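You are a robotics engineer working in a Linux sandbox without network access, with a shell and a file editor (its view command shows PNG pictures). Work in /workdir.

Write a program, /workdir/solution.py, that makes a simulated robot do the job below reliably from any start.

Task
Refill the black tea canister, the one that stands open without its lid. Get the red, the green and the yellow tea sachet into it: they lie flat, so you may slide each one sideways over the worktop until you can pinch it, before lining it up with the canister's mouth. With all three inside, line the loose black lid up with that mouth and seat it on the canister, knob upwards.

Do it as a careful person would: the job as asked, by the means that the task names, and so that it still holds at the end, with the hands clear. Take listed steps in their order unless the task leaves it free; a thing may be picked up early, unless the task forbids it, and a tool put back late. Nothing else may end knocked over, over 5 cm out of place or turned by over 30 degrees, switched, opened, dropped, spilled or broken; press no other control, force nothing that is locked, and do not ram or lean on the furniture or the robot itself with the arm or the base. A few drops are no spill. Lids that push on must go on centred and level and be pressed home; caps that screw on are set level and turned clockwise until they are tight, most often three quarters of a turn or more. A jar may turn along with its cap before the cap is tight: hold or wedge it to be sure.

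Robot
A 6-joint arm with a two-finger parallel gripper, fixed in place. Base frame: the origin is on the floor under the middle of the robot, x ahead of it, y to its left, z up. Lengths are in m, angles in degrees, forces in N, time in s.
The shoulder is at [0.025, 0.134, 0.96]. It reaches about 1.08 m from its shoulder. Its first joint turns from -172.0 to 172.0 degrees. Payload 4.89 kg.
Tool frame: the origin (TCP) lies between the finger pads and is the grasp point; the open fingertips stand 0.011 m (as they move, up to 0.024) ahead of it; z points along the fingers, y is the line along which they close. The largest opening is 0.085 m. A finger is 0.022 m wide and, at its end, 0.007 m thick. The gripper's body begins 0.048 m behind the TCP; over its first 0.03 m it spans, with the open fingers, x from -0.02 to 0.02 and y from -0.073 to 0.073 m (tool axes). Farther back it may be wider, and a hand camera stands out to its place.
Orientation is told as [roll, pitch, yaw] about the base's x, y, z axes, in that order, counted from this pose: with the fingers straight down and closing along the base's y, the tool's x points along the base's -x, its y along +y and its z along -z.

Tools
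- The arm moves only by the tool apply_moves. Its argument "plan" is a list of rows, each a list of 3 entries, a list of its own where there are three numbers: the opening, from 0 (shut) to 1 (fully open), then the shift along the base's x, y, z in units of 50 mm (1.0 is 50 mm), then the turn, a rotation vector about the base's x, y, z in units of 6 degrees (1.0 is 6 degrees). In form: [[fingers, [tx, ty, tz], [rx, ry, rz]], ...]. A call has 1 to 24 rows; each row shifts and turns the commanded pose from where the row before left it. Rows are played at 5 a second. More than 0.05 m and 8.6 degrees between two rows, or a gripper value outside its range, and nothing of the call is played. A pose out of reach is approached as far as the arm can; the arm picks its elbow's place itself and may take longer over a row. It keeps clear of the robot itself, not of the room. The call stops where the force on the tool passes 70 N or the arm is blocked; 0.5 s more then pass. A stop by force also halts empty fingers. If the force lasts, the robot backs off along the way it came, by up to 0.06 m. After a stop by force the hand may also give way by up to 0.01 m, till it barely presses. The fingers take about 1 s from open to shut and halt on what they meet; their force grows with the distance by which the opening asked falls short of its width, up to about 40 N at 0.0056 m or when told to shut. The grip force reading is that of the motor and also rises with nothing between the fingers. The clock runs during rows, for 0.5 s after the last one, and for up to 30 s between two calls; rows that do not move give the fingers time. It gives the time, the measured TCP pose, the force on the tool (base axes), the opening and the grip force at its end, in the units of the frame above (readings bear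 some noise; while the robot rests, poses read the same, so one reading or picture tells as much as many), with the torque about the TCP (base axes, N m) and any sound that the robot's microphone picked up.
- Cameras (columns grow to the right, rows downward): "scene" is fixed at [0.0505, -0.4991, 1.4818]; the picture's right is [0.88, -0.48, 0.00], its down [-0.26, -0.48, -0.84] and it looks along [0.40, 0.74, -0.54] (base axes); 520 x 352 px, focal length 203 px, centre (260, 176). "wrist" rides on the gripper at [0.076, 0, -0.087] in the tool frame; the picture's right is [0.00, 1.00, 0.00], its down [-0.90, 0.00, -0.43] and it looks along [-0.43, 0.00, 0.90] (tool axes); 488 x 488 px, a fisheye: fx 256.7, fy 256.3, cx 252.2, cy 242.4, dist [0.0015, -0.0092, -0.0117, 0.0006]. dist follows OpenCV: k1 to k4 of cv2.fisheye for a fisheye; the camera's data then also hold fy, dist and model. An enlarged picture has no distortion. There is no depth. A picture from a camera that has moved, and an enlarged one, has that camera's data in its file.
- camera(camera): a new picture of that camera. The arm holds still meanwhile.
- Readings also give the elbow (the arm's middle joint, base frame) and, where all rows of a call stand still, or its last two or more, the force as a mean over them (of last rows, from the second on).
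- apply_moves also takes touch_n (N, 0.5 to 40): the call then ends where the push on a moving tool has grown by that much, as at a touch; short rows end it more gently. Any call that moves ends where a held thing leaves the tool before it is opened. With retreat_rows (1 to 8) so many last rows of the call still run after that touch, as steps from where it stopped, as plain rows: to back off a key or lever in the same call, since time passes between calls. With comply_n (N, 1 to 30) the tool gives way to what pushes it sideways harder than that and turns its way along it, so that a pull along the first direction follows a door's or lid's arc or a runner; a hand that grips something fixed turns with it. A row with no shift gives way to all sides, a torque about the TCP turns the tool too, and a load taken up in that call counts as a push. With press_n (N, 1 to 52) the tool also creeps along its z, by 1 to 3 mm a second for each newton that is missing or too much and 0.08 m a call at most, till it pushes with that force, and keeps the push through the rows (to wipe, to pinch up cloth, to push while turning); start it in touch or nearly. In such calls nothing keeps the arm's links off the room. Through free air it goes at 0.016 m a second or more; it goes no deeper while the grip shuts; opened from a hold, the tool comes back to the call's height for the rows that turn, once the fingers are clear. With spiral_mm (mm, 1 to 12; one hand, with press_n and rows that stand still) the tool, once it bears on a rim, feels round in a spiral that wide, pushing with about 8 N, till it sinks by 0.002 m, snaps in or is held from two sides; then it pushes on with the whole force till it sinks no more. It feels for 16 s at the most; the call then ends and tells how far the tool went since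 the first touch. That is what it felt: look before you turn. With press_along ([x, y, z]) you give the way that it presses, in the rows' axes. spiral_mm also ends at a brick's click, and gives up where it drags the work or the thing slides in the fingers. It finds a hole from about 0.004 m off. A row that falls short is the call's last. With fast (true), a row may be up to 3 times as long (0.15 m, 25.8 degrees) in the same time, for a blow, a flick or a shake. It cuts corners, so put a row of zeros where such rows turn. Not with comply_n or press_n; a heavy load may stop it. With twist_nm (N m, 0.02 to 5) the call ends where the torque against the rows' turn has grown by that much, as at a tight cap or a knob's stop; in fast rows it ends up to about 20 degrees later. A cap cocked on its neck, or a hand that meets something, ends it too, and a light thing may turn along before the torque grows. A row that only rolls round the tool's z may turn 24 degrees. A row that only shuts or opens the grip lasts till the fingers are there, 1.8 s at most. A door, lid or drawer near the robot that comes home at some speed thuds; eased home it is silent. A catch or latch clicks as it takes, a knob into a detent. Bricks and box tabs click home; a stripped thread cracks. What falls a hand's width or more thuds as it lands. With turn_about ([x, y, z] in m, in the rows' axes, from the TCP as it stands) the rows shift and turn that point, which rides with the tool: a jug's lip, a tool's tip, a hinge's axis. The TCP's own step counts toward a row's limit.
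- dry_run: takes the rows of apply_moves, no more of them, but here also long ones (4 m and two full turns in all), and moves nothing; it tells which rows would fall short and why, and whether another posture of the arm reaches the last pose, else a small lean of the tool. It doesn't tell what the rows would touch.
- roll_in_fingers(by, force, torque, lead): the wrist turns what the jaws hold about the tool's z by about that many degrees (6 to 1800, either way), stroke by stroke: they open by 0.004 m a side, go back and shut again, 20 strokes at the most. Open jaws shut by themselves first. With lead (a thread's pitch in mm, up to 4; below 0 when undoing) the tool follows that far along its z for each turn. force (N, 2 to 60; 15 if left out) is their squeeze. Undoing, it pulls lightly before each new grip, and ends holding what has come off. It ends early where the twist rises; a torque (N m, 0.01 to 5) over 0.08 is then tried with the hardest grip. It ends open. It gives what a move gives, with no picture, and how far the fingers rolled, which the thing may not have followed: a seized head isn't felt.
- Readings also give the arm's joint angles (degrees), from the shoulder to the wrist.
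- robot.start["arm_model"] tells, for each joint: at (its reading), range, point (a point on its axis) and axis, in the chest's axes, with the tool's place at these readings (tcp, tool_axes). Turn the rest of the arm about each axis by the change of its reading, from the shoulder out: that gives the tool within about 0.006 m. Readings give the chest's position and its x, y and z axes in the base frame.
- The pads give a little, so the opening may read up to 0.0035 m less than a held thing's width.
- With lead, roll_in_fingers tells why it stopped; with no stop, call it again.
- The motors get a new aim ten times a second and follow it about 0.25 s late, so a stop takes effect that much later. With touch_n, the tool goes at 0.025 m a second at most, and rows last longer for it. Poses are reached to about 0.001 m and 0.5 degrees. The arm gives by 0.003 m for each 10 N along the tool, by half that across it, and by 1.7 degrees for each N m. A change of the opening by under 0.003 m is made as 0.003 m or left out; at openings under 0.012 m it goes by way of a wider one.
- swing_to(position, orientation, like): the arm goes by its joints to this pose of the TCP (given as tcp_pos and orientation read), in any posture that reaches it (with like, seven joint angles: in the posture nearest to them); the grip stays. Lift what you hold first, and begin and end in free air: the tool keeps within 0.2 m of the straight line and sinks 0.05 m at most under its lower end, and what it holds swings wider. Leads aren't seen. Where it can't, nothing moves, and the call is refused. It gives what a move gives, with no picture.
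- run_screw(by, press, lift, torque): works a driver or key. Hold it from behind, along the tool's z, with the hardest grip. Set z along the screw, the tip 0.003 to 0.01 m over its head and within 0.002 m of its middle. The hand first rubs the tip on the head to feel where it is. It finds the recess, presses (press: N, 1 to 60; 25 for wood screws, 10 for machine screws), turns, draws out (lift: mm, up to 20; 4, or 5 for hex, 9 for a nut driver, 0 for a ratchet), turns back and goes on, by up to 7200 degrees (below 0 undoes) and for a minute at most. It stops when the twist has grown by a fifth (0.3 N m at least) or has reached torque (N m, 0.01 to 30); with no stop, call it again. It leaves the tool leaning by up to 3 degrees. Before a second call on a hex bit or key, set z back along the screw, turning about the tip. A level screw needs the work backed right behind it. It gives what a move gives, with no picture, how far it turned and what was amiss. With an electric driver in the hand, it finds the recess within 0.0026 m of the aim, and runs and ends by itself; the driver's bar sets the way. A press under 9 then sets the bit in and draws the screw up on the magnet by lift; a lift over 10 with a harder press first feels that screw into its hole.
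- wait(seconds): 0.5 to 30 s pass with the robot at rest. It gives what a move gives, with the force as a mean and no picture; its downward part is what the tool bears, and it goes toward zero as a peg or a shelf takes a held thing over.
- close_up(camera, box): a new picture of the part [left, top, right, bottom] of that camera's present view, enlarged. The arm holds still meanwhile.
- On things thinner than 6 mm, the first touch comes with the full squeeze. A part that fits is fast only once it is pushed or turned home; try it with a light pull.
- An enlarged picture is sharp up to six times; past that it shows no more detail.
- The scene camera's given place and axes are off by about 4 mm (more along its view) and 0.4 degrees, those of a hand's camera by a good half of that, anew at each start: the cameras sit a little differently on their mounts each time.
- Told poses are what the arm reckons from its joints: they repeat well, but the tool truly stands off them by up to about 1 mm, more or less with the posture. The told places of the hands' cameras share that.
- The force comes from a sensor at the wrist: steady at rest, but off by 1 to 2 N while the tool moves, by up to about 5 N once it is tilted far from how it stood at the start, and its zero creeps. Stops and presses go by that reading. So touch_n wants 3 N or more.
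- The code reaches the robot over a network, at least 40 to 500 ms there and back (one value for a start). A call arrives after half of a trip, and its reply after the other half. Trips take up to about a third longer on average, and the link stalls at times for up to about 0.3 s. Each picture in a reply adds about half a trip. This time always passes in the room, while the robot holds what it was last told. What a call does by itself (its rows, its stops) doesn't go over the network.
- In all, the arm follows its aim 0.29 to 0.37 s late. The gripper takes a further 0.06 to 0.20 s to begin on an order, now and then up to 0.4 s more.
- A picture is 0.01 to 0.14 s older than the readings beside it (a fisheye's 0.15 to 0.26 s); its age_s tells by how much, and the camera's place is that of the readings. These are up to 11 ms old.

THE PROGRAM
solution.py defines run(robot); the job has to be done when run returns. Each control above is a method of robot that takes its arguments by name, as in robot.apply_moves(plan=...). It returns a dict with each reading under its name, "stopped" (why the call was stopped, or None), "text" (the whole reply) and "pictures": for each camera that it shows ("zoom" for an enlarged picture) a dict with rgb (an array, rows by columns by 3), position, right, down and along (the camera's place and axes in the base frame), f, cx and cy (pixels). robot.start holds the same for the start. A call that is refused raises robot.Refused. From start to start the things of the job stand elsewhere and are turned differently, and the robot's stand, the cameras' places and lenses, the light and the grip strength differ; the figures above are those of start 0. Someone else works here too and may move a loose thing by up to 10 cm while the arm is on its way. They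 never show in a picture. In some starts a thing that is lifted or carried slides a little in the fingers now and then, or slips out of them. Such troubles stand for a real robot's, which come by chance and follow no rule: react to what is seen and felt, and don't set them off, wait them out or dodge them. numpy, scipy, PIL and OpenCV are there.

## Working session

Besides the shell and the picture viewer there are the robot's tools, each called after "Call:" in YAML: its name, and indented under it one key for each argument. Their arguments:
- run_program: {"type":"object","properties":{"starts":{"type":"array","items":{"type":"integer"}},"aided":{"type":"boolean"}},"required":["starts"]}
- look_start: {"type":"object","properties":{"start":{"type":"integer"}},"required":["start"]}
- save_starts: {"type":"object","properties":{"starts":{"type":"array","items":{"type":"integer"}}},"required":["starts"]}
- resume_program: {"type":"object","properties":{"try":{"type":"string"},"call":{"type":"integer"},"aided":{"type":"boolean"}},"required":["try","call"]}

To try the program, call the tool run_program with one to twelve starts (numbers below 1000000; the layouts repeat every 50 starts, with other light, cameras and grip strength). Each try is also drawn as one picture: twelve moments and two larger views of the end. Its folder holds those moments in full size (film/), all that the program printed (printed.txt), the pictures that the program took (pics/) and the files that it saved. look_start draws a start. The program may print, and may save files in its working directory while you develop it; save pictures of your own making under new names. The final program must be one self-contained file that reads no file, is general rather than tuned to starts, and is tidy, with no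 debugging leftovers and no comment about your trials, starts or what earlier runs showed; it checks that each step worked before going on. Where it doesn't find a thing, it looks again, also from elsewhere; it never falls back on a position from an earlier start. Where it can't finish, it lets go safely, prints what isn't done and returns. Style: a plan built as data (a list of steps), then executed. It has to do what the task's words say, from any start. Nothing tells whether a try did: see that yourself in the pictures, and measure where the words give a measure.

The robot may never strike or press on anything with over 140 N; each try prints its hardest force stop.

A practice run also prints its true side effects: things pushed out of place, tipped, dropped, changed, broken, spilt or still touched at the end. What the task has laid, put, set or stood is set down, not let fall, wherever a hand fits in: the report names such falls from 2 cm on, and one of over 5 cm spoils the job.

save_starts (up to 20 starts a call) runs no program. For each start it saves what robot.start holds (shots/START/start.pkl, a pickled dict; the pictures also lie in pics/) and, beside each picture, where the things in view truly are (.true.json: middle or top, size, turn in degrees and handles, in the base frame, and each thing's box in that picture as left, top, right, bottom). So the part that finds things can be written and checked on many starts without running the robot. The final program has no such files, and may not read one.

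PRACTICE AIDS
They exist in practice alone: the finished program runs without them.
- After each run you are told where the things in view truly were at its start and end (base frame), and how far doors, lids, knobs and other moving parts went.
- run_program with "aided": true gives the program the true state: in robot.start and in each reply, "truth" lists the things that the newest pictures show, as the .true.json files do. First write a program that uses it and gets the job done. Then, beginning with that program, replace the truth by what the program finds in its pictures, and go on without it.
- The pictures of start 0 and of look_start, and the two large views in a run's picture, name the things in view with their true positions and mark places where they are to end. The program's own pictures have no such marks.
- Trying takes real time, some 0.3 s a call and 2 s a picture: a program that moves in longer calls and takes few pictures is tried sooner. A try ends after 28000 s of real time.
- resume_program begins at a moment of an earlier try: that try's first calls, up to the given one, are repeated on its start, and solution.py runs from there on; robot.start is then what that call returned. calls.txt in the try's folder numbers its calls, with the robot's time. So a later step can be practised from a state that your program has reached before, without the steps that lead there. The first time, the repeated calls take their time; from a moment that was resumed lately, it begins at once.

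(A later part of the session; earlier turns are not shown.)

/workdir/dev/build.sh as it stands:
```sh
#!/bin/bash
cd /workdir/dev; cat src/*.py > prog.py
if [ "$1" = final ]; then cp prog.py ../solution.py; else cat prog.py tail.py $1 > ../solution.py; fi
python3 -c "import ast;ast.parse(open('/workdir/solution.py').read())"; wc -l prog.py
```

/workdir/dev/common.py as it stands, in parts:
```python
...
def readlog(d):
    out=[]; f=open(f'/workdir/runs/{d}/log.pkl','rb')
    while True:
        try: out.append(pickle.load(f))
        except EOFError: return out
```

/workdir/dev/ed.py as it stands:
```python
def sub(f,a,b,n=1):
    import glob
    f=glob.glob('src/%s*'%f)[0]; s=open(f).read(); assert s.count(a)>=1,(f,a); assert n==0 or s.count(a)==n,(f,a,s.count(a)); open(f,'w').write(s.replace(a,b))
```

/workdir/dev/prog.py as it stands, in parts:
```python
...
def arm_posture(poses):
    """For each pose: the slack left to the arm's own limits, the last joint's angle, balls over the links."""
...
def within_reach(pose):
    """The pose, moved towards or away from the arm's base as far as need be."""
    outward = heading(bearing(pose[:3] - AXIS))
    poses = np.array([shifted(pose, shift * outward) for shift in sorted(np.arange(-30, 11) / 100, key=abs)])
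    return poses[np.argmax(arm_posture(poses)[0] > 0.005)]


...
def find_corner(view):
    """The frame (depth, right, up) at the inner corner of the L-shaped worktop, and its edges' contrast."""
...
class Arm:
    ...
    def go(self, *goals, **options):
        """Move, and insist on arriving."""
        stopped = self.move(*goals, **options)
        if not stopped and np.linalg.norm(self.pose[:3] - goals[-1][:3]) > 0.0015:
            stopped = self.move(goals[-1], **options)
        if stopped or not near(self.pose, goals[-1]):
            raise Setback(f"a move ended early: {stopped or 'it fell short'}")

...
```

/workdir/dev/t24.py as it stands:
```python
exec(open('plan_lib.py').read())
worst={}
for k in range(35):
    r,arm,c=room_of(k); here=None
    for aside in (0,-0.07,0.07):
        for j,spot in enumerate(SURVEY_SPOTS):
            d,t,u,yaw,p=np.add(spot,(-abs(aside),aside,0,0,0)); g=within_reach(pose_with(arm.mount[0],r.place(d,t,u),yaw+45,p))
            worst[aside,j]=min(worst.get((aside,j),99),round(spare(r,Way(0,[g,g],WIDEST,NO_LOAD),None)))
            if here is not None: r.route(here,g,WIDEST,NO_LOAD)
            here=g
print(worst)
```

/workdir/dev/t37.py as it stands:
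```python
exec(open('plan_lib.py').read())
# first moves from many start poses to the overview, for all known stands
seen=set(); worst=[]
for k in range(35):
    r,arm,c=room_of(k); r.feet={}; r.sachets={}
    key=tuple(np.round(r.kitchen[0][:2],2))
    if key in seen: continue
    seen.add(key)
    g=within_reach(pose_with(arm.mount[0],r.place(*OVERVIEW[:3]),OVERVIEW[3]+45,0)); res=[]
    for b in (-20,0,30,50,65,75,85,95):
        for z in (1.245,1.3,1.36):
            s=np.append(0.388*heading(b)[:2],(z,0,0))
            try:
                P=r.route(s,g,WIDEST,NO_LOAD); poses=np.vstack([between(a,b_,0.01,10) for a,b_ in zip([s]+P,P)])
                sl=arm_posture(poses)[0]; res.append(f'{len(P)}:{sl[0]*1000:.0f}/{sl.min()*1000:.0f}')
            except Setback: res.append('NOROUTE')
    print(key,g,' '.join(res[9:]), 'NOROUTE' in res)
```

```bash
cd /workdir/dev; python3 - <<'E'
from ed import sub
sub('20','''def within_reach(pose):
    """The pose, moved towards or away from the arm's base as far as need be."""''','''def within_reach(pose, slack=0.005):
    """The pose, moved towards or away from the arm's base until the arm has this much slack."""''')
sub('20','''    return poses[np.argmax(arm_posture(poses)[0] > 0.005)]''','''    return poses[np.minimum(arm_posture(poses)[0], slack).argmax()]''')
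sub('60','''        self.room.kitchen, _ = find_corner(self.arm.first_view)
''','''        self.room.kitchen, _ = find_corner(self.arm.first_view)
        self.arm.go(within_reach(self.arm.pose, 0.04))
''')
E
./build.sh; sed -i 's/s=np.append(0.388\*heading(b)\[:2\],(z,0,0))/s=within_reach(np.append(0.388*heading(b)[:2],(z,0,0)),0.04)/' t37.py; python3 t37.py; python3 t24.py
```

```text
1286 prog.py
(np.float64(0.64), np.float64(0.18)) [ 0.43  0.2   1.27 20.    0.  ] 2:24/24 2:37/37 2:40/40 4:34/31 2:40/10 2:41/12 4:41/27 4:40/29 4:41/28 4:42/17 4:41/19 4:42/19 4:42/25 4:41/27 4:42/27 False
(np.float64(0.64), np.float64(0.25)) [ 0.43  0.27  1.27 20.    0.  ] 2:24/24 2:37/37 2:40/40 2:34/19 2:40/23 2:41/23 2:41/11 2:40/12 2:41/11 4:42/34 4:41/35 4:42/35 4:42/24 4:41/26 4:42/25 False
(np.float64(0.68), np.float64(0.21)) [ 0.47  0.24  1.27 20.    0.  ] 2:24/24 2:37/37 2:40/40 2:34/17 2:40/21 2:41/21 4:41/37 2:40/8 2:41/8 4:42/29 4:41/30 4:42/29 4:42/17 4:41/19 4:42/19 False
(np.float64(0.61), np.float64(0.21)) [ 0.4   0.24  1.27 20.    0.  ] 2:24/24 2:37/37 2:40/40 4:34/34 2:40/10 2:41/11 4:41/33 4:40/35 4:41/34 4:42/24 4:41/26 4:42/26 4:42/13 4:41/16 4:42/16 False
(np.float64(0.57), np.float64(0.18)) [ 0.36  0.2   1.27 20.    0.  ] 2:24/24 2:37/37 2:40/40 4:34/17 4:40/23 4:41/23 4:41/14 4:40/19 4:41/18 4:42/34 4:41/11 4:42/35 4:42/24 4:41/26 4:42/25 False
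(np.float64(0.61), np.float64(0.14)) [ 0.4   0.17  1.27 20.    0.  ] 2:24/24 2:37/37 2:40/40 4:34/14 4:40/21 4:41/20 4:41/37 4:40/12 4:41/12 4:42/29 4:41/30 4:42/29 4:42/17 4:41/19 4:42/19 False
(np.float64(0.68), np.float64(0.14)) [ 0.47  0.17  1.27 20.    0.  ] 2:24/24 2:37/37 2:40/40 4:34/27 2:40/10 2:41/13 4:41/22 4:40/24 4:41/23 4:42/31 4:41/13 4:42/13 4:42/19 4:41/21 4:42/21 False
(np.float64(0.5), np.float64(0.25)) [ 0.29  0.27  1.27 20.    0.  ] 2:24/23 2:37/34 2:40/38 4:34/18 4:40/24 4:41/24 4:41/16 4:40/20 4:41/19 4:42/30 4:41/13 4:42/12 4:42/30 4:41/33 4:42/33 False
(np.float64(0.72), np.float64(0.18)) [ 0.5   0.2   1.27 20.    0.  ] 2:24/24 2:37/37 2:40/40 2:34/15 2:40/19 2:41/20 4:41/33 4:40/34 4:41/34 4:42/23 4:41/24 4:42/24 4:42/26 4:41/12 4:42/12 False
{(0, 0): 5, (0, 1): 5, (0, 2): 18, (-0.07, 0): 24, (-0.07, 1): 22, (-0.07, 2): 39, (0.07, 0): 5, (0.07, 1): 9, (0.07, 2): 48}
```

Call:
run_program:
  starts: [60,63,110,113,52,54,55,57,59,61,62,74]
  aided: false

```text
start 60: the program ran to its end; ended at 347 s after 125 calls; force stops 0; side effects: none; picture: runs/032_start60/film.png
truly, at the start (base frame, m): black tea sachet middle [0.465, 0.47, 0.912], turned -179.0 degrees; tea canister middle [0.632, 0.4, 0.982], turned -45.0 degrees; green tea sachet middle [0.611, 0.242, 0.912], turned 149.0 degrees; camomile sachet middle [0.724, 0.489, 0.912], turned 129.0 degrees; tea canister lid middle [0.79, 0.262, 0.934], turned -67.0 degrees
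truly, at the end (base frame, m): tea canister middle [0.634, 0.398, 0.982], turned -46.0 degrees; tea canister lid middle [0.633, 0.397, 1.071], turned -66.0 degrees; sugar canister lid middle [0.919, 0.495, 1.071], turned -45.0 degrees; sugar canister middle [0.919, 0.495, 0.982], turned -45.0 degrees; coffee canister lid middle [1.032, 0.396, 1.071], turned -45.0 degrees; kettle switch middle [0.867, 0.112, 0.948], turned to 0.0 degrees (shut 0.0, open 14.0); kettle lid middle [0.972, 0.081, 1.125], turned to -0.0 degrees (shut 0.0, open 82.0)
truly, parts that move: dishwasher program dial turns from 0 (shut) to 240 (open) degrees: -0 at the start, -0 to -0 on the way, -0 at the end; kettle switch turns from 0 (shut) to 14 (open) degrees: 0 at the start, 0 to 0 on the way, 0 at the end; kettle lid turns from 0 (shut) to 82 (open) degrees: -0 at the start, -0 to -0 on the way, -0 at the end
Done: the worktop is surveyed.
Done: the red sachet is in the canister.
Done: the green sachet is in the canister.
Done: the yellow sachet is in the canister.
Done: the lid is seated.
Done: the hand is clear.

start 63: the program ran to its end; ended at 311 s after 133 calls; force stops 0; side effects: none; picture: runs/032_start63/film.png
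truly, at the start (base frame, m): black tea sachet middle [0.687, 0.556, 0.912], turned -156.0 degrees; tea canister middle [0.725, 0.386, 0.982], turned -63.0 degrees; green tea sachet middle [0.528, 0.42, 0.912], turned 146.0 degrees; camomile sachet middle [0.826, 0.291, 0.912], turned -45.0 degrees; tea canister lid middle [0.941, 0.362, 0.934], turned -53.0 degrees
truly, at the end (base frame, m): tea canister middle [0.725, 0.384, 0.982], turned -62.0 degrees; tea canister lid middle [0.727, 0.384, 1.071], turned 6.0 degrees; sugar canister lid middle [1.025, 0.531, 1.071], turned -45.0 degrees; sugar canister middle [1.025, 0.531, 0.982], turned -45.0 degrees; kettle switch middle [0.973, 0.148, 0.948], turned to 0.0 degrees (shut 0.0, open 14.0); coffee canister lid middle [1.138, 0.432, 1.071], turned -45.0 degrees; kettle lid middle [1.078, 0.116, 1.125], turned to -0.0 degrees (shut 0.0, open 82.0)
truly, parts that move: dishwasher program dial turns from 0 (shut) to 240 (open) degrees: -0 at the start, -0 to -0 on the way, -0 at the end; kettle switch turns from 0 (shut) to 14 (open) degrees: 0 at the start, 0 to 0 on the way, 0 at the end; kettle lid turns from 0 (shut) to 82 (open) degrees: -0 at the start, -0 to -0 on the way, -0 at the end; right sink cupboard door turns from 0 (shut) to 95 (open) degrees: 0 at the start, 0 to 0 on the way, 0 at the end
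Done: the worktop is surveyed.
Done: the red sachet is in the canister.
Setback: a move ended early: stopped in row 7: the held thing left the tool; the commanded pose is now the measured one.
Done: the green sachet is in the canister.
Setback: the yellow sachet has slipped from the fingers.
Done: the yellow sachet is in the canister.
Done: the lid is seated.
Done: the hand is clear.

start 110: the program ran to its end; ended at 327 s after 136 calls; force stops 0; side effects: none; picture: runs/032_start110/film.png
truly, at the start (base frame, m): black tea sachet middle [0.465, 0.47, 0.912], turned -179.0 degrees; tea canister middle [0.632, 0.4, 0.982], turned -45.0 degrees; green tea sachet middle [0.611, 0.242, 0.912], turned 149.0 degrees; camomile sachet middle [0.724, 0.49, 0.912], turned 129.0 degrees; tea canister lid middle [0.79, 0.263, 0.934], turned -66.0 degrees
truly, at the end (base frame, m): tea canister middle [0.633, 0.399, 0.982], turned -45.0 degrees; tea canister lid middle [0.632, 0.398, 1.071], turned -66.0 degrees; sugar canister lid middle [0.919, 0.495, 1.071], turned -45.0 degrees; sugar canister middle [0.919, 0.495, 0.982], turned -45.0 degrees; coffee canister lid middle [1.032, 0.396, 1.071], turned -45.0 degrees; kettle switch middle [0.867, 0.113, 0.948], turned to 0.0 degrees (shut 0.0, open 14.0); kettle lid middle [0.972, 0.081, 1.125], turned to -0.0 degrees (shut 0.0, open 82.0)
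truly, parts that move: dishwasher program dial turns from 0 (shut) to 240 (open) degrees: -0 at the start, -0 to -0 on the way, -0 at the end; kettle switch turns from 0 (shut) to 14 (open) degrees: 0 at the start, 0 to 0 on the way, 0 at the end; kettle lid turns from 0 (shut) to 82 (open) degrees: -0 at the start, -0 to -0 on the way, -0 at the end
Done: the worktop is surveyed.
Setback: a move ended early: stopped in row 2: the held thing left the tool; the commanded pose is now the measured one.
Done: the red sachet is in the canister.
Done: the green sachet is in the canister.
Done: the yellow sachet is in the canister.
Done: the lid is seated.
Done: the hand is clear.

start 113: the program ran to its end; ended at 241 s after 106 calls; force stops 0; side effects: none; picture: runs/032_start113/film.png
truly, at the start (base frame, m): black tea sachet middle [0.687, 0.556, 0.912], turned -156.0 degrees; tea canister middle [0.725, 0.386, 0.982], turned -63.0 degrees; green tea sachet middle [0.528, 0.419, 0.912], turned 146.0 degrees; camomile sachet middle [0.827, 0.291, 0.912], turned -45.0 degrees; tea canister lid middle [0.941, 0.361, 0.934], turned -53.0 degrees
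truly, at the end (base frame, m): tea canister middle [0.726, 0.382, 0.982], turned -61.0 degrees; tea canister lid middle [0.727, 0.383, 1.071], turned 7.0 degrees; sugar canister lid middle [1.025, 0.53, 1.071], turned -45.0 degrees; sugar canister middle [1.025, 0.53, 0.982], turned -45.0 degrees; kettle switch middle [0.973, 0.148, 0.948], turned to 0.0 degrees (shut 0.0, open 14.0); coffee canister lid middle [1.138, 0.431, 1.071], turned -45.0 degrees; kettle lid middle [1.078, 0.116, 1.125], turned to -0.0 degrees (shut 0.0, open 82.0)
truly, parts that move: dishwasher program dial turns from 0 (shut) to 240 (open) degrees: -0 at the start, -0 to -0 on the way, -0 at the end; kettle switch turns from 0 (shut) to 14 (open) degrees: 0 at the start, 0 to 0 on the way, 0 at the end; kettle lid turns from 0 (shut) to 82 (open) degrees: -0 at the start, -0 to -0 on the way, -0 at the end; right sink cupboard door turns from 0 (shut) to 95 (open) degrees: 0 at the start, 0 to 0 on the way, 0 at the end
Done: the worktop is surveyed.
Done: the red sachet is in the canister.
Done: the green sachet is in the canister.
Done: the yellow sachet is in the canister.
Done: the lid is seated.
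Done: the hand is clear.

start 52: the program ran to its end; ended at 245 s after 107 calls; force stops 0; side effects: none; picture: runs/032_start52/film.png
truly, at the start (base frame, m): black tea sachet middle [0.55, 0.488, 0.912], turned -87.0 degrees; tea canister middle [0.752, 0.599, 0.982], turned -175.0 degrees; green tea sachet middle [0.649, 0.402, 0.912], turned 114.0 degrees; camomile sachet middle [0.862, 0.406, 0.912], turned -37.0 degrees; tea canister lid middle [0.774, 0.28, 0.934], turned 43.0 degrees
truly, at the end (base frame, m): tea canister middle [0.752, 0.597, 0.982], turned -176.0 degrees; tea canister lid middle [0.752, 0.596, 1.071], turned 42.0 degrees; sugar canister lid middle [1.025, 0.531, 1.071], turned -45.0 degrees; sugar canister middle [1.025, 0.531, 0.982], turned -45.0 degrees; kettle switch middle [0.973, 0.148, 0.948], turned to 0.0 degrees (shut 0.0, open 14.0); coffee canister lid middle [1.138, 0.432, 1.071], turned -45.0 degrees; kettle lid middle [1.078, 0.116, 1.125], turned to -0.0 degrees (shut 0.0, open 82.0)
truly, parts that move: dishwasher program dial turns from 0 (shut) to 240 (open) degrees: -0 at the start, -0 to -0 on the way, -0 at the end; kettle lid turns from 0 (shut) to 82 (open) degrees: -0 at the start, -0 to -0 on the way, -0 at the end; kettle switch turns from 0 (shut) to 14 (open) degrees: 0 at the start, 0 to 0 on the way, 0 at the end; right sink cupboard door turns from 0 (shut) to 95 (open) degrees: 0 at the start, 0 to 0 on the way, 0 at the end; dishwasher power button slides from 0 (shut) to 2 (open) mm: -0 at the start, -0 to -0 on the way, -0 at the end
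Done: the worktop is surveyed.
Done: the red sachet is in the canister.
Done: the green sachet is in the canister.
Done: the yellow sachet is in the canister.
Done: the lid is seated.
Done: the hand is clear.

start 54: the program ran to its end; ended at 273 s after 106 calls; force stops 0; side effects: none; picture: runs/032_start54/film.png
truly, at the start (base frame, m): black tea sachet middle [0.508, 0.428, 0.912], turned 94.0 degrees; tea canister middle [0.674, 0.539, 0.982], turned -77.0 degrees; green tea sachet middle [0.612, 0.252, 0.912], turned 63.0 degrees; camomile sachet middle [0.736, 0.362, 0.912], turned 159.0 degrees; tea canister lid middle [0.783, 0.166, 0.934], turned 46.0 degrees
truly, at the end (base frame, m): tea canister middle [0.673, 0.536, 0.982], turned -77.0 degrees; tea canister lid middle [0.673, 0.536, 1.071], turned 47.0 degrees; sugar canister lid middle [0.919, 0.495, 1.071], turned -45.0 degrees; sugar canister middle [0.919, 0.495, 0.982], turned -45.0 degrees; coffee canister lid middle [1.032, 0.396, 1.071], turned -45.0 degrees; kettle switch middle [0.867, 0.113, 0.948], turned to 0.0 degrees (shut 0.0, open 14.0); kettle lid middle [0.972, 0.081, 1.125], turned to -0.0 degrees (shut 0.0, open 82.0)
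truly, parts that move: dishwasher program dial turns from 0 (shut) to 240 (open) degrees: -0 at the start, -0 to -0 on the way, -0 at the end; kettle lid turns from 0 (shut) to 82 (open) degrees: -0 at the start, -0 to -0 on the way, -0 at the end; kettle switch turns from 0 (shut) to 14 (open) degrees: 0 at the start, 0 to 0 on the way, 0 at the end; dishwasher power button slides from 0 (shut) to 2 (open) mm: -0 at the start, -0 to -0 on the way, -0 at the end
Done: the worktop is surveyed.
Done: the red sachet is in the canister.
Done: the green sachet is in the canister.
Done: the yellow sachet is in the canister.
Done: the lid is seated.
Done: the hand is clear.

start 55: the program ran to its end; ended at 249 s after 109 calls; force stops 0; side effects: none; picture: runs/032_start55/film.png
truly, at the start (base frame, m): black tea sachet middle [0.517, 0.393, 0.912], turned 166.0 degrees; tea canister middle [0.683, 0.521, 0.982], turned 44.0 degrees; green tea sachet middle [0.682, 0.29, 0.912], turned 128.0 degrees; camomile sachet middle [0.734, 0.367, 0.912], turned 140.0 degrees; tea canister lid middle [0.881, 0.234, 0.934], turned 46.0 degrees
truly, at the end (base frame, m): tea canister middle [0.683, 0.519, 0.982], turned 43.0 degrees; tea canister lid middle [0.682, 0.519, 1.071], turned 45.0 degrees; sugar canister lid middle [0.954, 0.46, 1.071], turned -45.0 degrees; sugar canister middle [0.954, 0.46, 0.982], turned -45.0 degrees; coffee canister lid middle [1.068, 0.361, 1.071], turned -45.0 degrees; kettle switch middle [0.902, 0.077, 0.948], turned to 0.0 degrees (shut 0.0, open 14.0); kettle lid middle [1.008, 0.046, 1.125], turned to -0.0 degrees (shut 0.0, open 82.0)
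truly, parts that move: dishwasher program dial turns from 0 (shut) to 240 (open) degrees: -0 at the start, -0 to -0 on the way, -0 at the end; kettle lid turns from 0 (shut) to 82 (open) degrees: -0 at the start, -0 to -0 on the way, -0 at the end; kettle switch turns from 0 (shut) to 14 (open) degrees: 0 at the start, 0 to 0 on the way, 0 at the end
Done: the worktop is surveyed.
Done: the red sachet is in the canister.
Done: the green sachet is in the canister.
Done: the yellow sachet is in the canister.
Done: the lid is seated.
Done: the hand is clear.

start 57: the program ran to its end; ended at 266 s after 109 calls; force stops 0; side effects: none; picture: runs/032_start57/film.png
truly, at the start (base frame, m): black tea sachet middle [0.467, 0.41, 0.912], turned 46.0 degrees; tea canister middle [0.634, 0.506, 0.982], turned -162.0 degrees; green tea sachet middle [0.681, 0.205, 0.912], turned -23.0 degrees; camomile sachet middle [0.76, 0.397, 0.912], turned -62.0 degrees; tea canister lid middle [0.869, 0.175, 0.934], turned -51.0 degrees
truly, at the end (base frame, m): tea canister middle [0.634, 0.504, 0.982], turned -163.0 degrees; tea canister lid middle [0.634, 0.503, 1.071], turned 8.0 degrees; sugar canister lid middle [0.99, 0.495, 1.071], turned -45.0 degrees; sugar canister middle [0.99, 0.495, 0.982], turned -45.0 degrees; coffee canister lid middle [1.103, 0.396, 1.071], turned -45.0 degrees; kettle switch middle [0.938, 0.113, 0.948], turned to 0.0 degrees (shut 0.0, open 14.0); kettle lid middle [1.043, 0.081, 1.125], turned to -0.0 degrees (shut 0.0, open 82.0)
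truly, parts that move: dishwasher program dial turns from 0 (shut) to 240 (open) degrees: -0 at the start, -0 to -0 on the way, -0 at the end; kettle switch turns from 0 (shut) to 14 (open) degrees: 0 at the start, 0 to 0 on the way, 0 at the end; kettle lid turns from 0 (shut) to 82 (open) degrees: -0 at the start, -0 to -0 on the way, -0 at the end; right sink cupboard door turns from 0 (shut) to 95 (open) degrees: 0 at the start, 0 to 0 on the way, 0 at the end
Done: the worktop is surveyed.
Done: the red sachet is in the canister.
Done: the green sachet is in the canister.
Done: the yellow sachet is in the canister.
Done: the lid is seated.
Done: the hand is clear.

start 59: the program ran to its end; ended at 260 s after 106 calls; force stops 0; side effects: none; picture: runs/032_start59/film.png
truly, at the start (base frame, m): black tea sachet middle [0.505, 0.452, 0.912], turned -5.0 degrees; tea canister middle [0.711, 0.446, 0.982], turned 125.0 degrees; green tea sachet middle [0.614, 0.247, 0.912], turned 20.0 degrees; camomile sachet middle [0.811, 0.332, 0.912], turned 90.0 degrees; tea canister lid middle [0.754, 0.174, 0.934], turned 163.0 degrees
truly, at the end (base frame, m): tea canister middle [0.71, 0.444, 0.982], turned 125.0 degrees; tea canister lid middle [0.711, 0.443, 1.071], turned 163.0 degrees; sugar canister lid middle [0.954, 0.46, 1.071], turned -45.0 degrees; sugar canister middle [0.954, 0.46, 0.982], turned -45.0 degrees; coffee canister lid middle [1.068, 0.361, 1.071], turned -45.0 degrees; kettle switch middle [0.902, 0.077, 0.948], turned to 0.0 degrees (shut 0.0, open 14.0); kettle lid middle [1.008, 0.046, 1.125], turned to -0.0 degrees (shut 0.0, open 82.0)
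truly, parts that move: dishwasher program dial turns from 0 (shut) to 240 (open) degrees: -0 at the start, -0 to -0 on the way, -0 at the end; kettle switch turns from 0 (shut) to 14 (open) degrees: 0 at the start, 0 to 0 on the way, 0 at the end; kettle lid turns from 0 (shut) to 82 (open) degrees: -0 at the start, -0 to -0 on the way, -0 at the end
Done: the worktop is surveyed.
Done: the red sachet is in the canister.
Done: the green sachet is in the canister.
Done: the yellow sachet is in the canister.
Done: the lid is seated.
Done: the hand is clear.

start 61: the program ran to its end; ended at 307 s after 128 calls; force stops 0; side effects: none; picture: runs/032_start61/film.png
truly, at the start (base frame, m): black tea sachet middle [0.595, 0.552, 0.912], turned -33.0 degrees; tea canister middle [0.665, 0.439, 0.982], turned -45.0 degrees; green tea sachet middle [0.539, 0.35, 0.912], turned 2.0 degrees; camomile sachet middle [0.735, 0.311, 0.912], turned -45.0 degrees; tea canister lid middle [0.885, 0.299, 0.934], turned -149.0 degrees
truly, at the end (base frame, m): tea canister middle [0.664, 0.436, 0.982], turned -44.0 degrees; tea canister lid middle [0.666, 0.436, 1.071], turned -104.0 degrees; sugar canister lid middle [0.954, 0.531, 1.071], turned -45.0 degrees; sugar canister middle [0.954, 0.531, 0.982], turned -45.0 degrees; coffee canister lid middle [1.068, 0.432, 1.071], turned -45.0 degrees; kettle switch middle [0.902, 0.148, 0.948], turned to 0.0 degrees (shut 0.0, open 14.0); kettle lid middle [1.008, 0.116, 1.125], turned to -0.0 degrees (shut 0.0, open 82.0)
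truly, parts that move: dishwasher program dial turns from 0 (shut) to 240 (open) degrees: -0 at the start, -0 to -0 on the way, -0 at the end; kettle switch turns from 0 (shut) to 14 (open) degrees: 0 at the start, 0 to 0 on the way, 0 at the end; kettle lid turns from 0 (shut) to 82 (open) degrees: -0 at the start, -0 to -0 on the way, -0 at the end; dishwasher power button slides from 0 (shut) to 2 (open) mm: -0 at the start, -0 to -0 on the way, -0 at the end
Done: the worktop is surveyed.
Setback: a move ended early: stopped in row 10: the held thing left the tool; the commanded pose is now the measured one.
Done: the red sachet is in the canister.
Done: the green sachet is in the canister.
Done: the yellow sachet is in the canister.
Done: the lid is seated.
Done: the hand is clear.

start 62: the program ran to its end; ended at 581 s after 219 calls; force stops 0; side effects: none; picture: runs/032_start62/film.png
truly, at the start (base frame, m): black tea sachet middle [0.535, 0.359, 0.912], turned -145.0 degrees; tea canister middle [0.709, 0.554, 0.982], turned -45.0 degrees; green tea sachet middle [0.444, 0.456, 0.912], turned -125.0 degrees; camomile sachet middle [0.664, 0.299, 0.912], turned 37.0 degrees; tea canister lid middle [0.709, 0.127, 0.934], turned -153.0 degrees
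truly, at the end (base frame, m): tea canister middle [0.708, 0.55, 0.982], turned -45.0 degrees; tea canister lid middle [0.708, 0.549, 1.071], turned -153.0 degrees; sugar canister lid middle [0.919, 0.495, 1.071], turned -45.0 degrees; sugar canister middle [0.919, 0.495, 0.982], turned -45.0 degrees; coffee canister lid middle [1.032, 0.396, 1.071], turned -45.0 degrees; kettle switch middle [0.867, 0.113, 0.948], turned to 0.0 degrees (shut 0.0, open 14.0); kettle lid middle [0.972, 0.081, 1.125], turned to -0.0 degrees (shut 0.0, open 82.0)
truly, parts that move: dishwasher program dial turns from 0 (shut) to 240 (open) degrees: -0 at the start, -0 to -0 on the way, -0 at the end; kettle switch turns from 0 (shut) to 14 (open) degrees: 0 at the start, 0 to 0 on the way, 0 at the end; kettle lid turns from 0 (shut) to 82 (open) degrees: -0 at the start, -0 to -0 on the way, -0 at the end; right sink cupboard door turns from 0 (shut) to 95 (open) degrees: 0 at the start, 0 to 0 on the way, 0 at the end; dishwasher power button slides from 0 (shut) to 2 (open) mm: -0 at the start, -0 to -0 on the way, -0 at the end
Done: the worktop is surveyed.
Setback: a move ended early: stopped in row 20: the held thing left the tool; the commanded pose is now the measured one.
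Setback: a move ended early: stopped in row 14: the held thing left the tool; the commanded pose is now the measured one.
Done: the red sachet is in the canister.
Setback: a move ended early: stopped in row 5: the held thing left the tool; the commanded pose is now the measured one.
Done: the green sachet is in the canister.
Setback: a move ended early: stopped in row 23: the held thing left the tool; the commanded pose is now the measured one.
Setback: a move ended early: stopped in row 17: the held thing left the tool; the commanded pose is now the measured one.
Done: the yellow sachet is in the canister.
Done: the lid is seated.
Done: the hand is clear.

start 74: the program ran to its end; ended at 285 s after 107 calls; force stops 0; side effects: none; picture: runs/032_start74/film.png
truly, at the start (base frame, m): black tea sachet middle [0.598, 0.38, 0.912], turned -80.0 degrees; tea canister middle [0.649, 0.532, 0.982], turned -142.0 degrees; green tea sachet middle [0.604, 0.201, 0.912], turned -125.0 degrees; camomile sachet middle [0.712, 0.301, 0.912], turned 95.0 degrees; tea canister lid middle [0.77, 0.094, 0.934], turned -46.0 degrees
truly, at the end (base frame, m): tea canister middle [0.649, 0.531, 0.982], turned -142.0 degrees; tea canister lid middle [0.649, 0.53, 1.071], turned -45.0 degrees; sugar canister lid middle [0.955, 0.46, 1.071], turned -45.0 degrees; sugar canister middle [0.955, 0.46, 0.982], turned -45.0 degrees; coffee canister lid middle [1.068, 0.361, 1.071], turned -45.0 degrees; kettle switch middle [0.902, 0.077, 0.948], turned to 0.0 degrees (shut 0.0, open 14.0); kettle lid middle [1.008, 0.045, 1.125], turned to -0.0 degrees (shut 0.0, open 82.0)
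truly, parts that move: dishwasher program dial turns from 0 (shut) to 240 (open) degrees: -0 at the start, -0 to -0 on the way, -0 at the end; kettle switch turns from 0 (shut) to 14 (open) degrees: 0 at the start, 0 to 0 on the way, 0 at the end; kettle lid turns from 0 (shut) to 82 (open) degrees: -0 at the start, -0 to -0 on the way, -0 at the end; dishwasher power button slides from 0 (shut) to 2 (open) mm: -0 at the start, -0 to -0 on the way, -0 at the end
Done: the worktop is surveyed.
Done: the red sachet is in the canister.
Done: the green sachet is in the canister.
Done: the yellow sachet is in the canister.
Done: the lid is seated.
Done: the hand is clear.
```

```bash
cd /workdir/dev; cat slips.py | head -40; python3 - <<'E'
from common import *
for d in ('032_start62','032_start63','032_start61','032_start110','028_start72','028_start63'):
    L=readlog(d); t0=None
    for i,(n,k,r) in enumerate(L):
        if 'opening' not in r: continue
        held=0.055<r['opening']<0.076 and r['grip_force']>10
        if held and t0 is None: t0=r['clock']; g=(r['tcp_pos'],r['orientation'][1:],r['opening'],r['grip_force'])
        if not held and t0 is not None:
            print(d,i,'slip' if r['opening']<0.05 else 'ok  ','after %.1f s'%(r['clock']-t0),g,'at',r['tcp_pos']); t0=None
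E
```

```text
import sys
from common import *
for d in sys.argv[1:]:
    L=readlog(d); held=None
    for i,(n,k,r) in enumerate(L):
        if 'opening' not in r: continue
        if held is None and 0.03<r['opening']<0.075 and r['grip_force']>2.5 and k['plan'][0][0]*0.085<r['opening']-0.002:
            held=(i,r['clock'],r['tcp_pos'],r['orientation'][1],r['opening'],r['grip_force'])
        elif held and 'left the tool' in (r['stopped'] or ''):
            print(d,'SLIP',held,'->',i,r['clock'],r['tcp_pos'],r['orientation'][1],r['opening'],r['grip_force'],r['stopped'][:18],[l for l in r['text'].split('\n') if 'sound' in l or 'thud' in l]); held=None
        elif held and k['plan'][0][0]*0.085>held[4]:
            print(d,'ok  ',held,round(r['clock']-held[1],1)); held=None
032_start62 24 slip after 13.1 s ([0.5345, 0.3587, 0.9293], [0.3, -55.2], 0.062, 28.5) at [0.5423, 0.4443, 1.1204]
032_start62 46 slip after 12.2 s ([0.5742, 0.4649, 0.9296], [0.2, -39.9], 0.062, 28.2) at [0.5432, 0.4434, 1.1197]
032_start62 74 ok   after 25.6 s ([0.5604, 0.456, 0.9293], [0.1, -49.5], 0.062, 28.0) at [0.7045, 0.5548, 1.0529]
032_start62 89 slip after 1.5 s ([0.4426, 0.4553, 0.9293], [0.0, -34.6], 0.062, 28.7) at [0.4425, 0.4552, 0.9582]
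032_start62 116 ok   after 16.7 s ([0.4462, 0.458, 0.9295], [-0.1, 145.4], 0.062, 28.4) at [0.7045, 0.5543, 1.0526]
032_start62 131 slip after 7.9 s ([0.6636, 0.3001, 0.9288], [0.0, -53.0], 0.062, 28.8) at [0.6205, 0.3664, 1.1201]
032_start62 152 slip after 6.9 s ([0.62, 0.3934, 0.9296], [0.1, 1.0], 0.062, 28.7) at [0.6209, 0.3665, 1.1193]
032_start62 178 ok   after 22.9 s ([0.6202, 0.3636, 0.9294], [-0.1, 27.2], 0.062, 27.9) at [0.7046, 0.5542, 1.054]
032_start63 26 ok   after 15.4 s ([0.691, 0.5552, 0.9285], [-12.0, 24.5], 0.072, 20.9) at [0.7282, 0.3785, 1.0715]
032_start63 42 slip after 9.5 s ([0.5286, 0.4194, 0.9296], [0.0, -124.4], 0.062, 20.3) at [0.7274, 0.3835, 1.1148]
032_start63 78 ok   after 11.7 s ([0.8367, 0.2816, 0.9288], [11.8, 134.8], 0.072, 20.6) at [0.7356, 0.3748, 1.0705]
032_start61 24 slip after 4.9 s ([0.6002, 0.5606, 0.9296], [0.1, -123.4], 0.0619, 20.5) at [0.6039, 0.5302, 1.12]
032_start61 51 ok   after 16.1 s ([0.6076, 0.542, 0.929], [-12.0, -45.0], 0.072, 20.9) at [0.6644, 0.4384, 1.0663]
032_start61 70 ok   after 15.9 s ([0.5384, 0.3497, 0.93], [-0.1, -87.9], 0.0619, 20.7) at [0.664, 0.4355, 1.0491]
032_start61 89 ok   after 15.6 s ([0.7279, 0.304, 0.9294], [-0.2, -135.2], 0.0619, 20.7) at [0.6548, 0.4291, 1.0548]
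032_start110 45 ok   after 14.5 s ([0.4658, 0.4702, 0.9295], [0.0, 90.4], 0.0619, 22.7) at [0.6309, 0.4033, 1.0492]
032_start110 64 ok   after 15.7 s ([0.6105, 0.2426, 0.929], [0.0, 59.4], 0.0619, 22.5) at [0.6314, 0.4012, 1.0489]
032_start110 98 ok   after 18.0 s ([0.6779, 0.5193, 0.929], [-12.0, -50.9], 0.072, 22.0) at [0.6317, 0.4011, 1.0647]
028_start72 24 slip after 10.4 s ([0.525, 0.3181, 0.9294], [0.0, -12.4], 0.062, 25.0) at [0.6298, 0.4741, 1.0978]
028_start72 59 ok   after 15.6 s ([0.4429, 0.4012, 0.9265], [0.0, -45.8], 0.0722, 24.6) at [0.6293, 0.4755, 1.0693]
028_start72 82 ok   after 15.5 s ([0.685, 0.2532, 0.93], [0.4, -54.5], 0.062, 25.2) at [0.6291, 0.4734, 1.0489]
028_start63 20 slip after 4.2 s ([0.6899, 0.5558, 0.9288], [-12.0, 23.9], 0.072, 21.1) at [0.6641, 0.5441, 1.0904]
028_start63 53 slip after 6.5 s ([0.706, 0.558, 0.9295], [11.8, -128.0], 0.072, 20.9) at [0.7396, 0.2971, 1.1202]
028_start63 220 ok   after 15.7 s ([0.5286, 0.4196, 0.93], [-0.1, -124.6], 0.062, 20.7) at [0.6895, 0.3169, 1.0493]
028_start63 239 ok   after 16.0 s ([0.8288, 0.2925, 0.9319], [11.7, -135.1], 0.062, 20.6) at [0.6868, 0.3203, 1.047]
```

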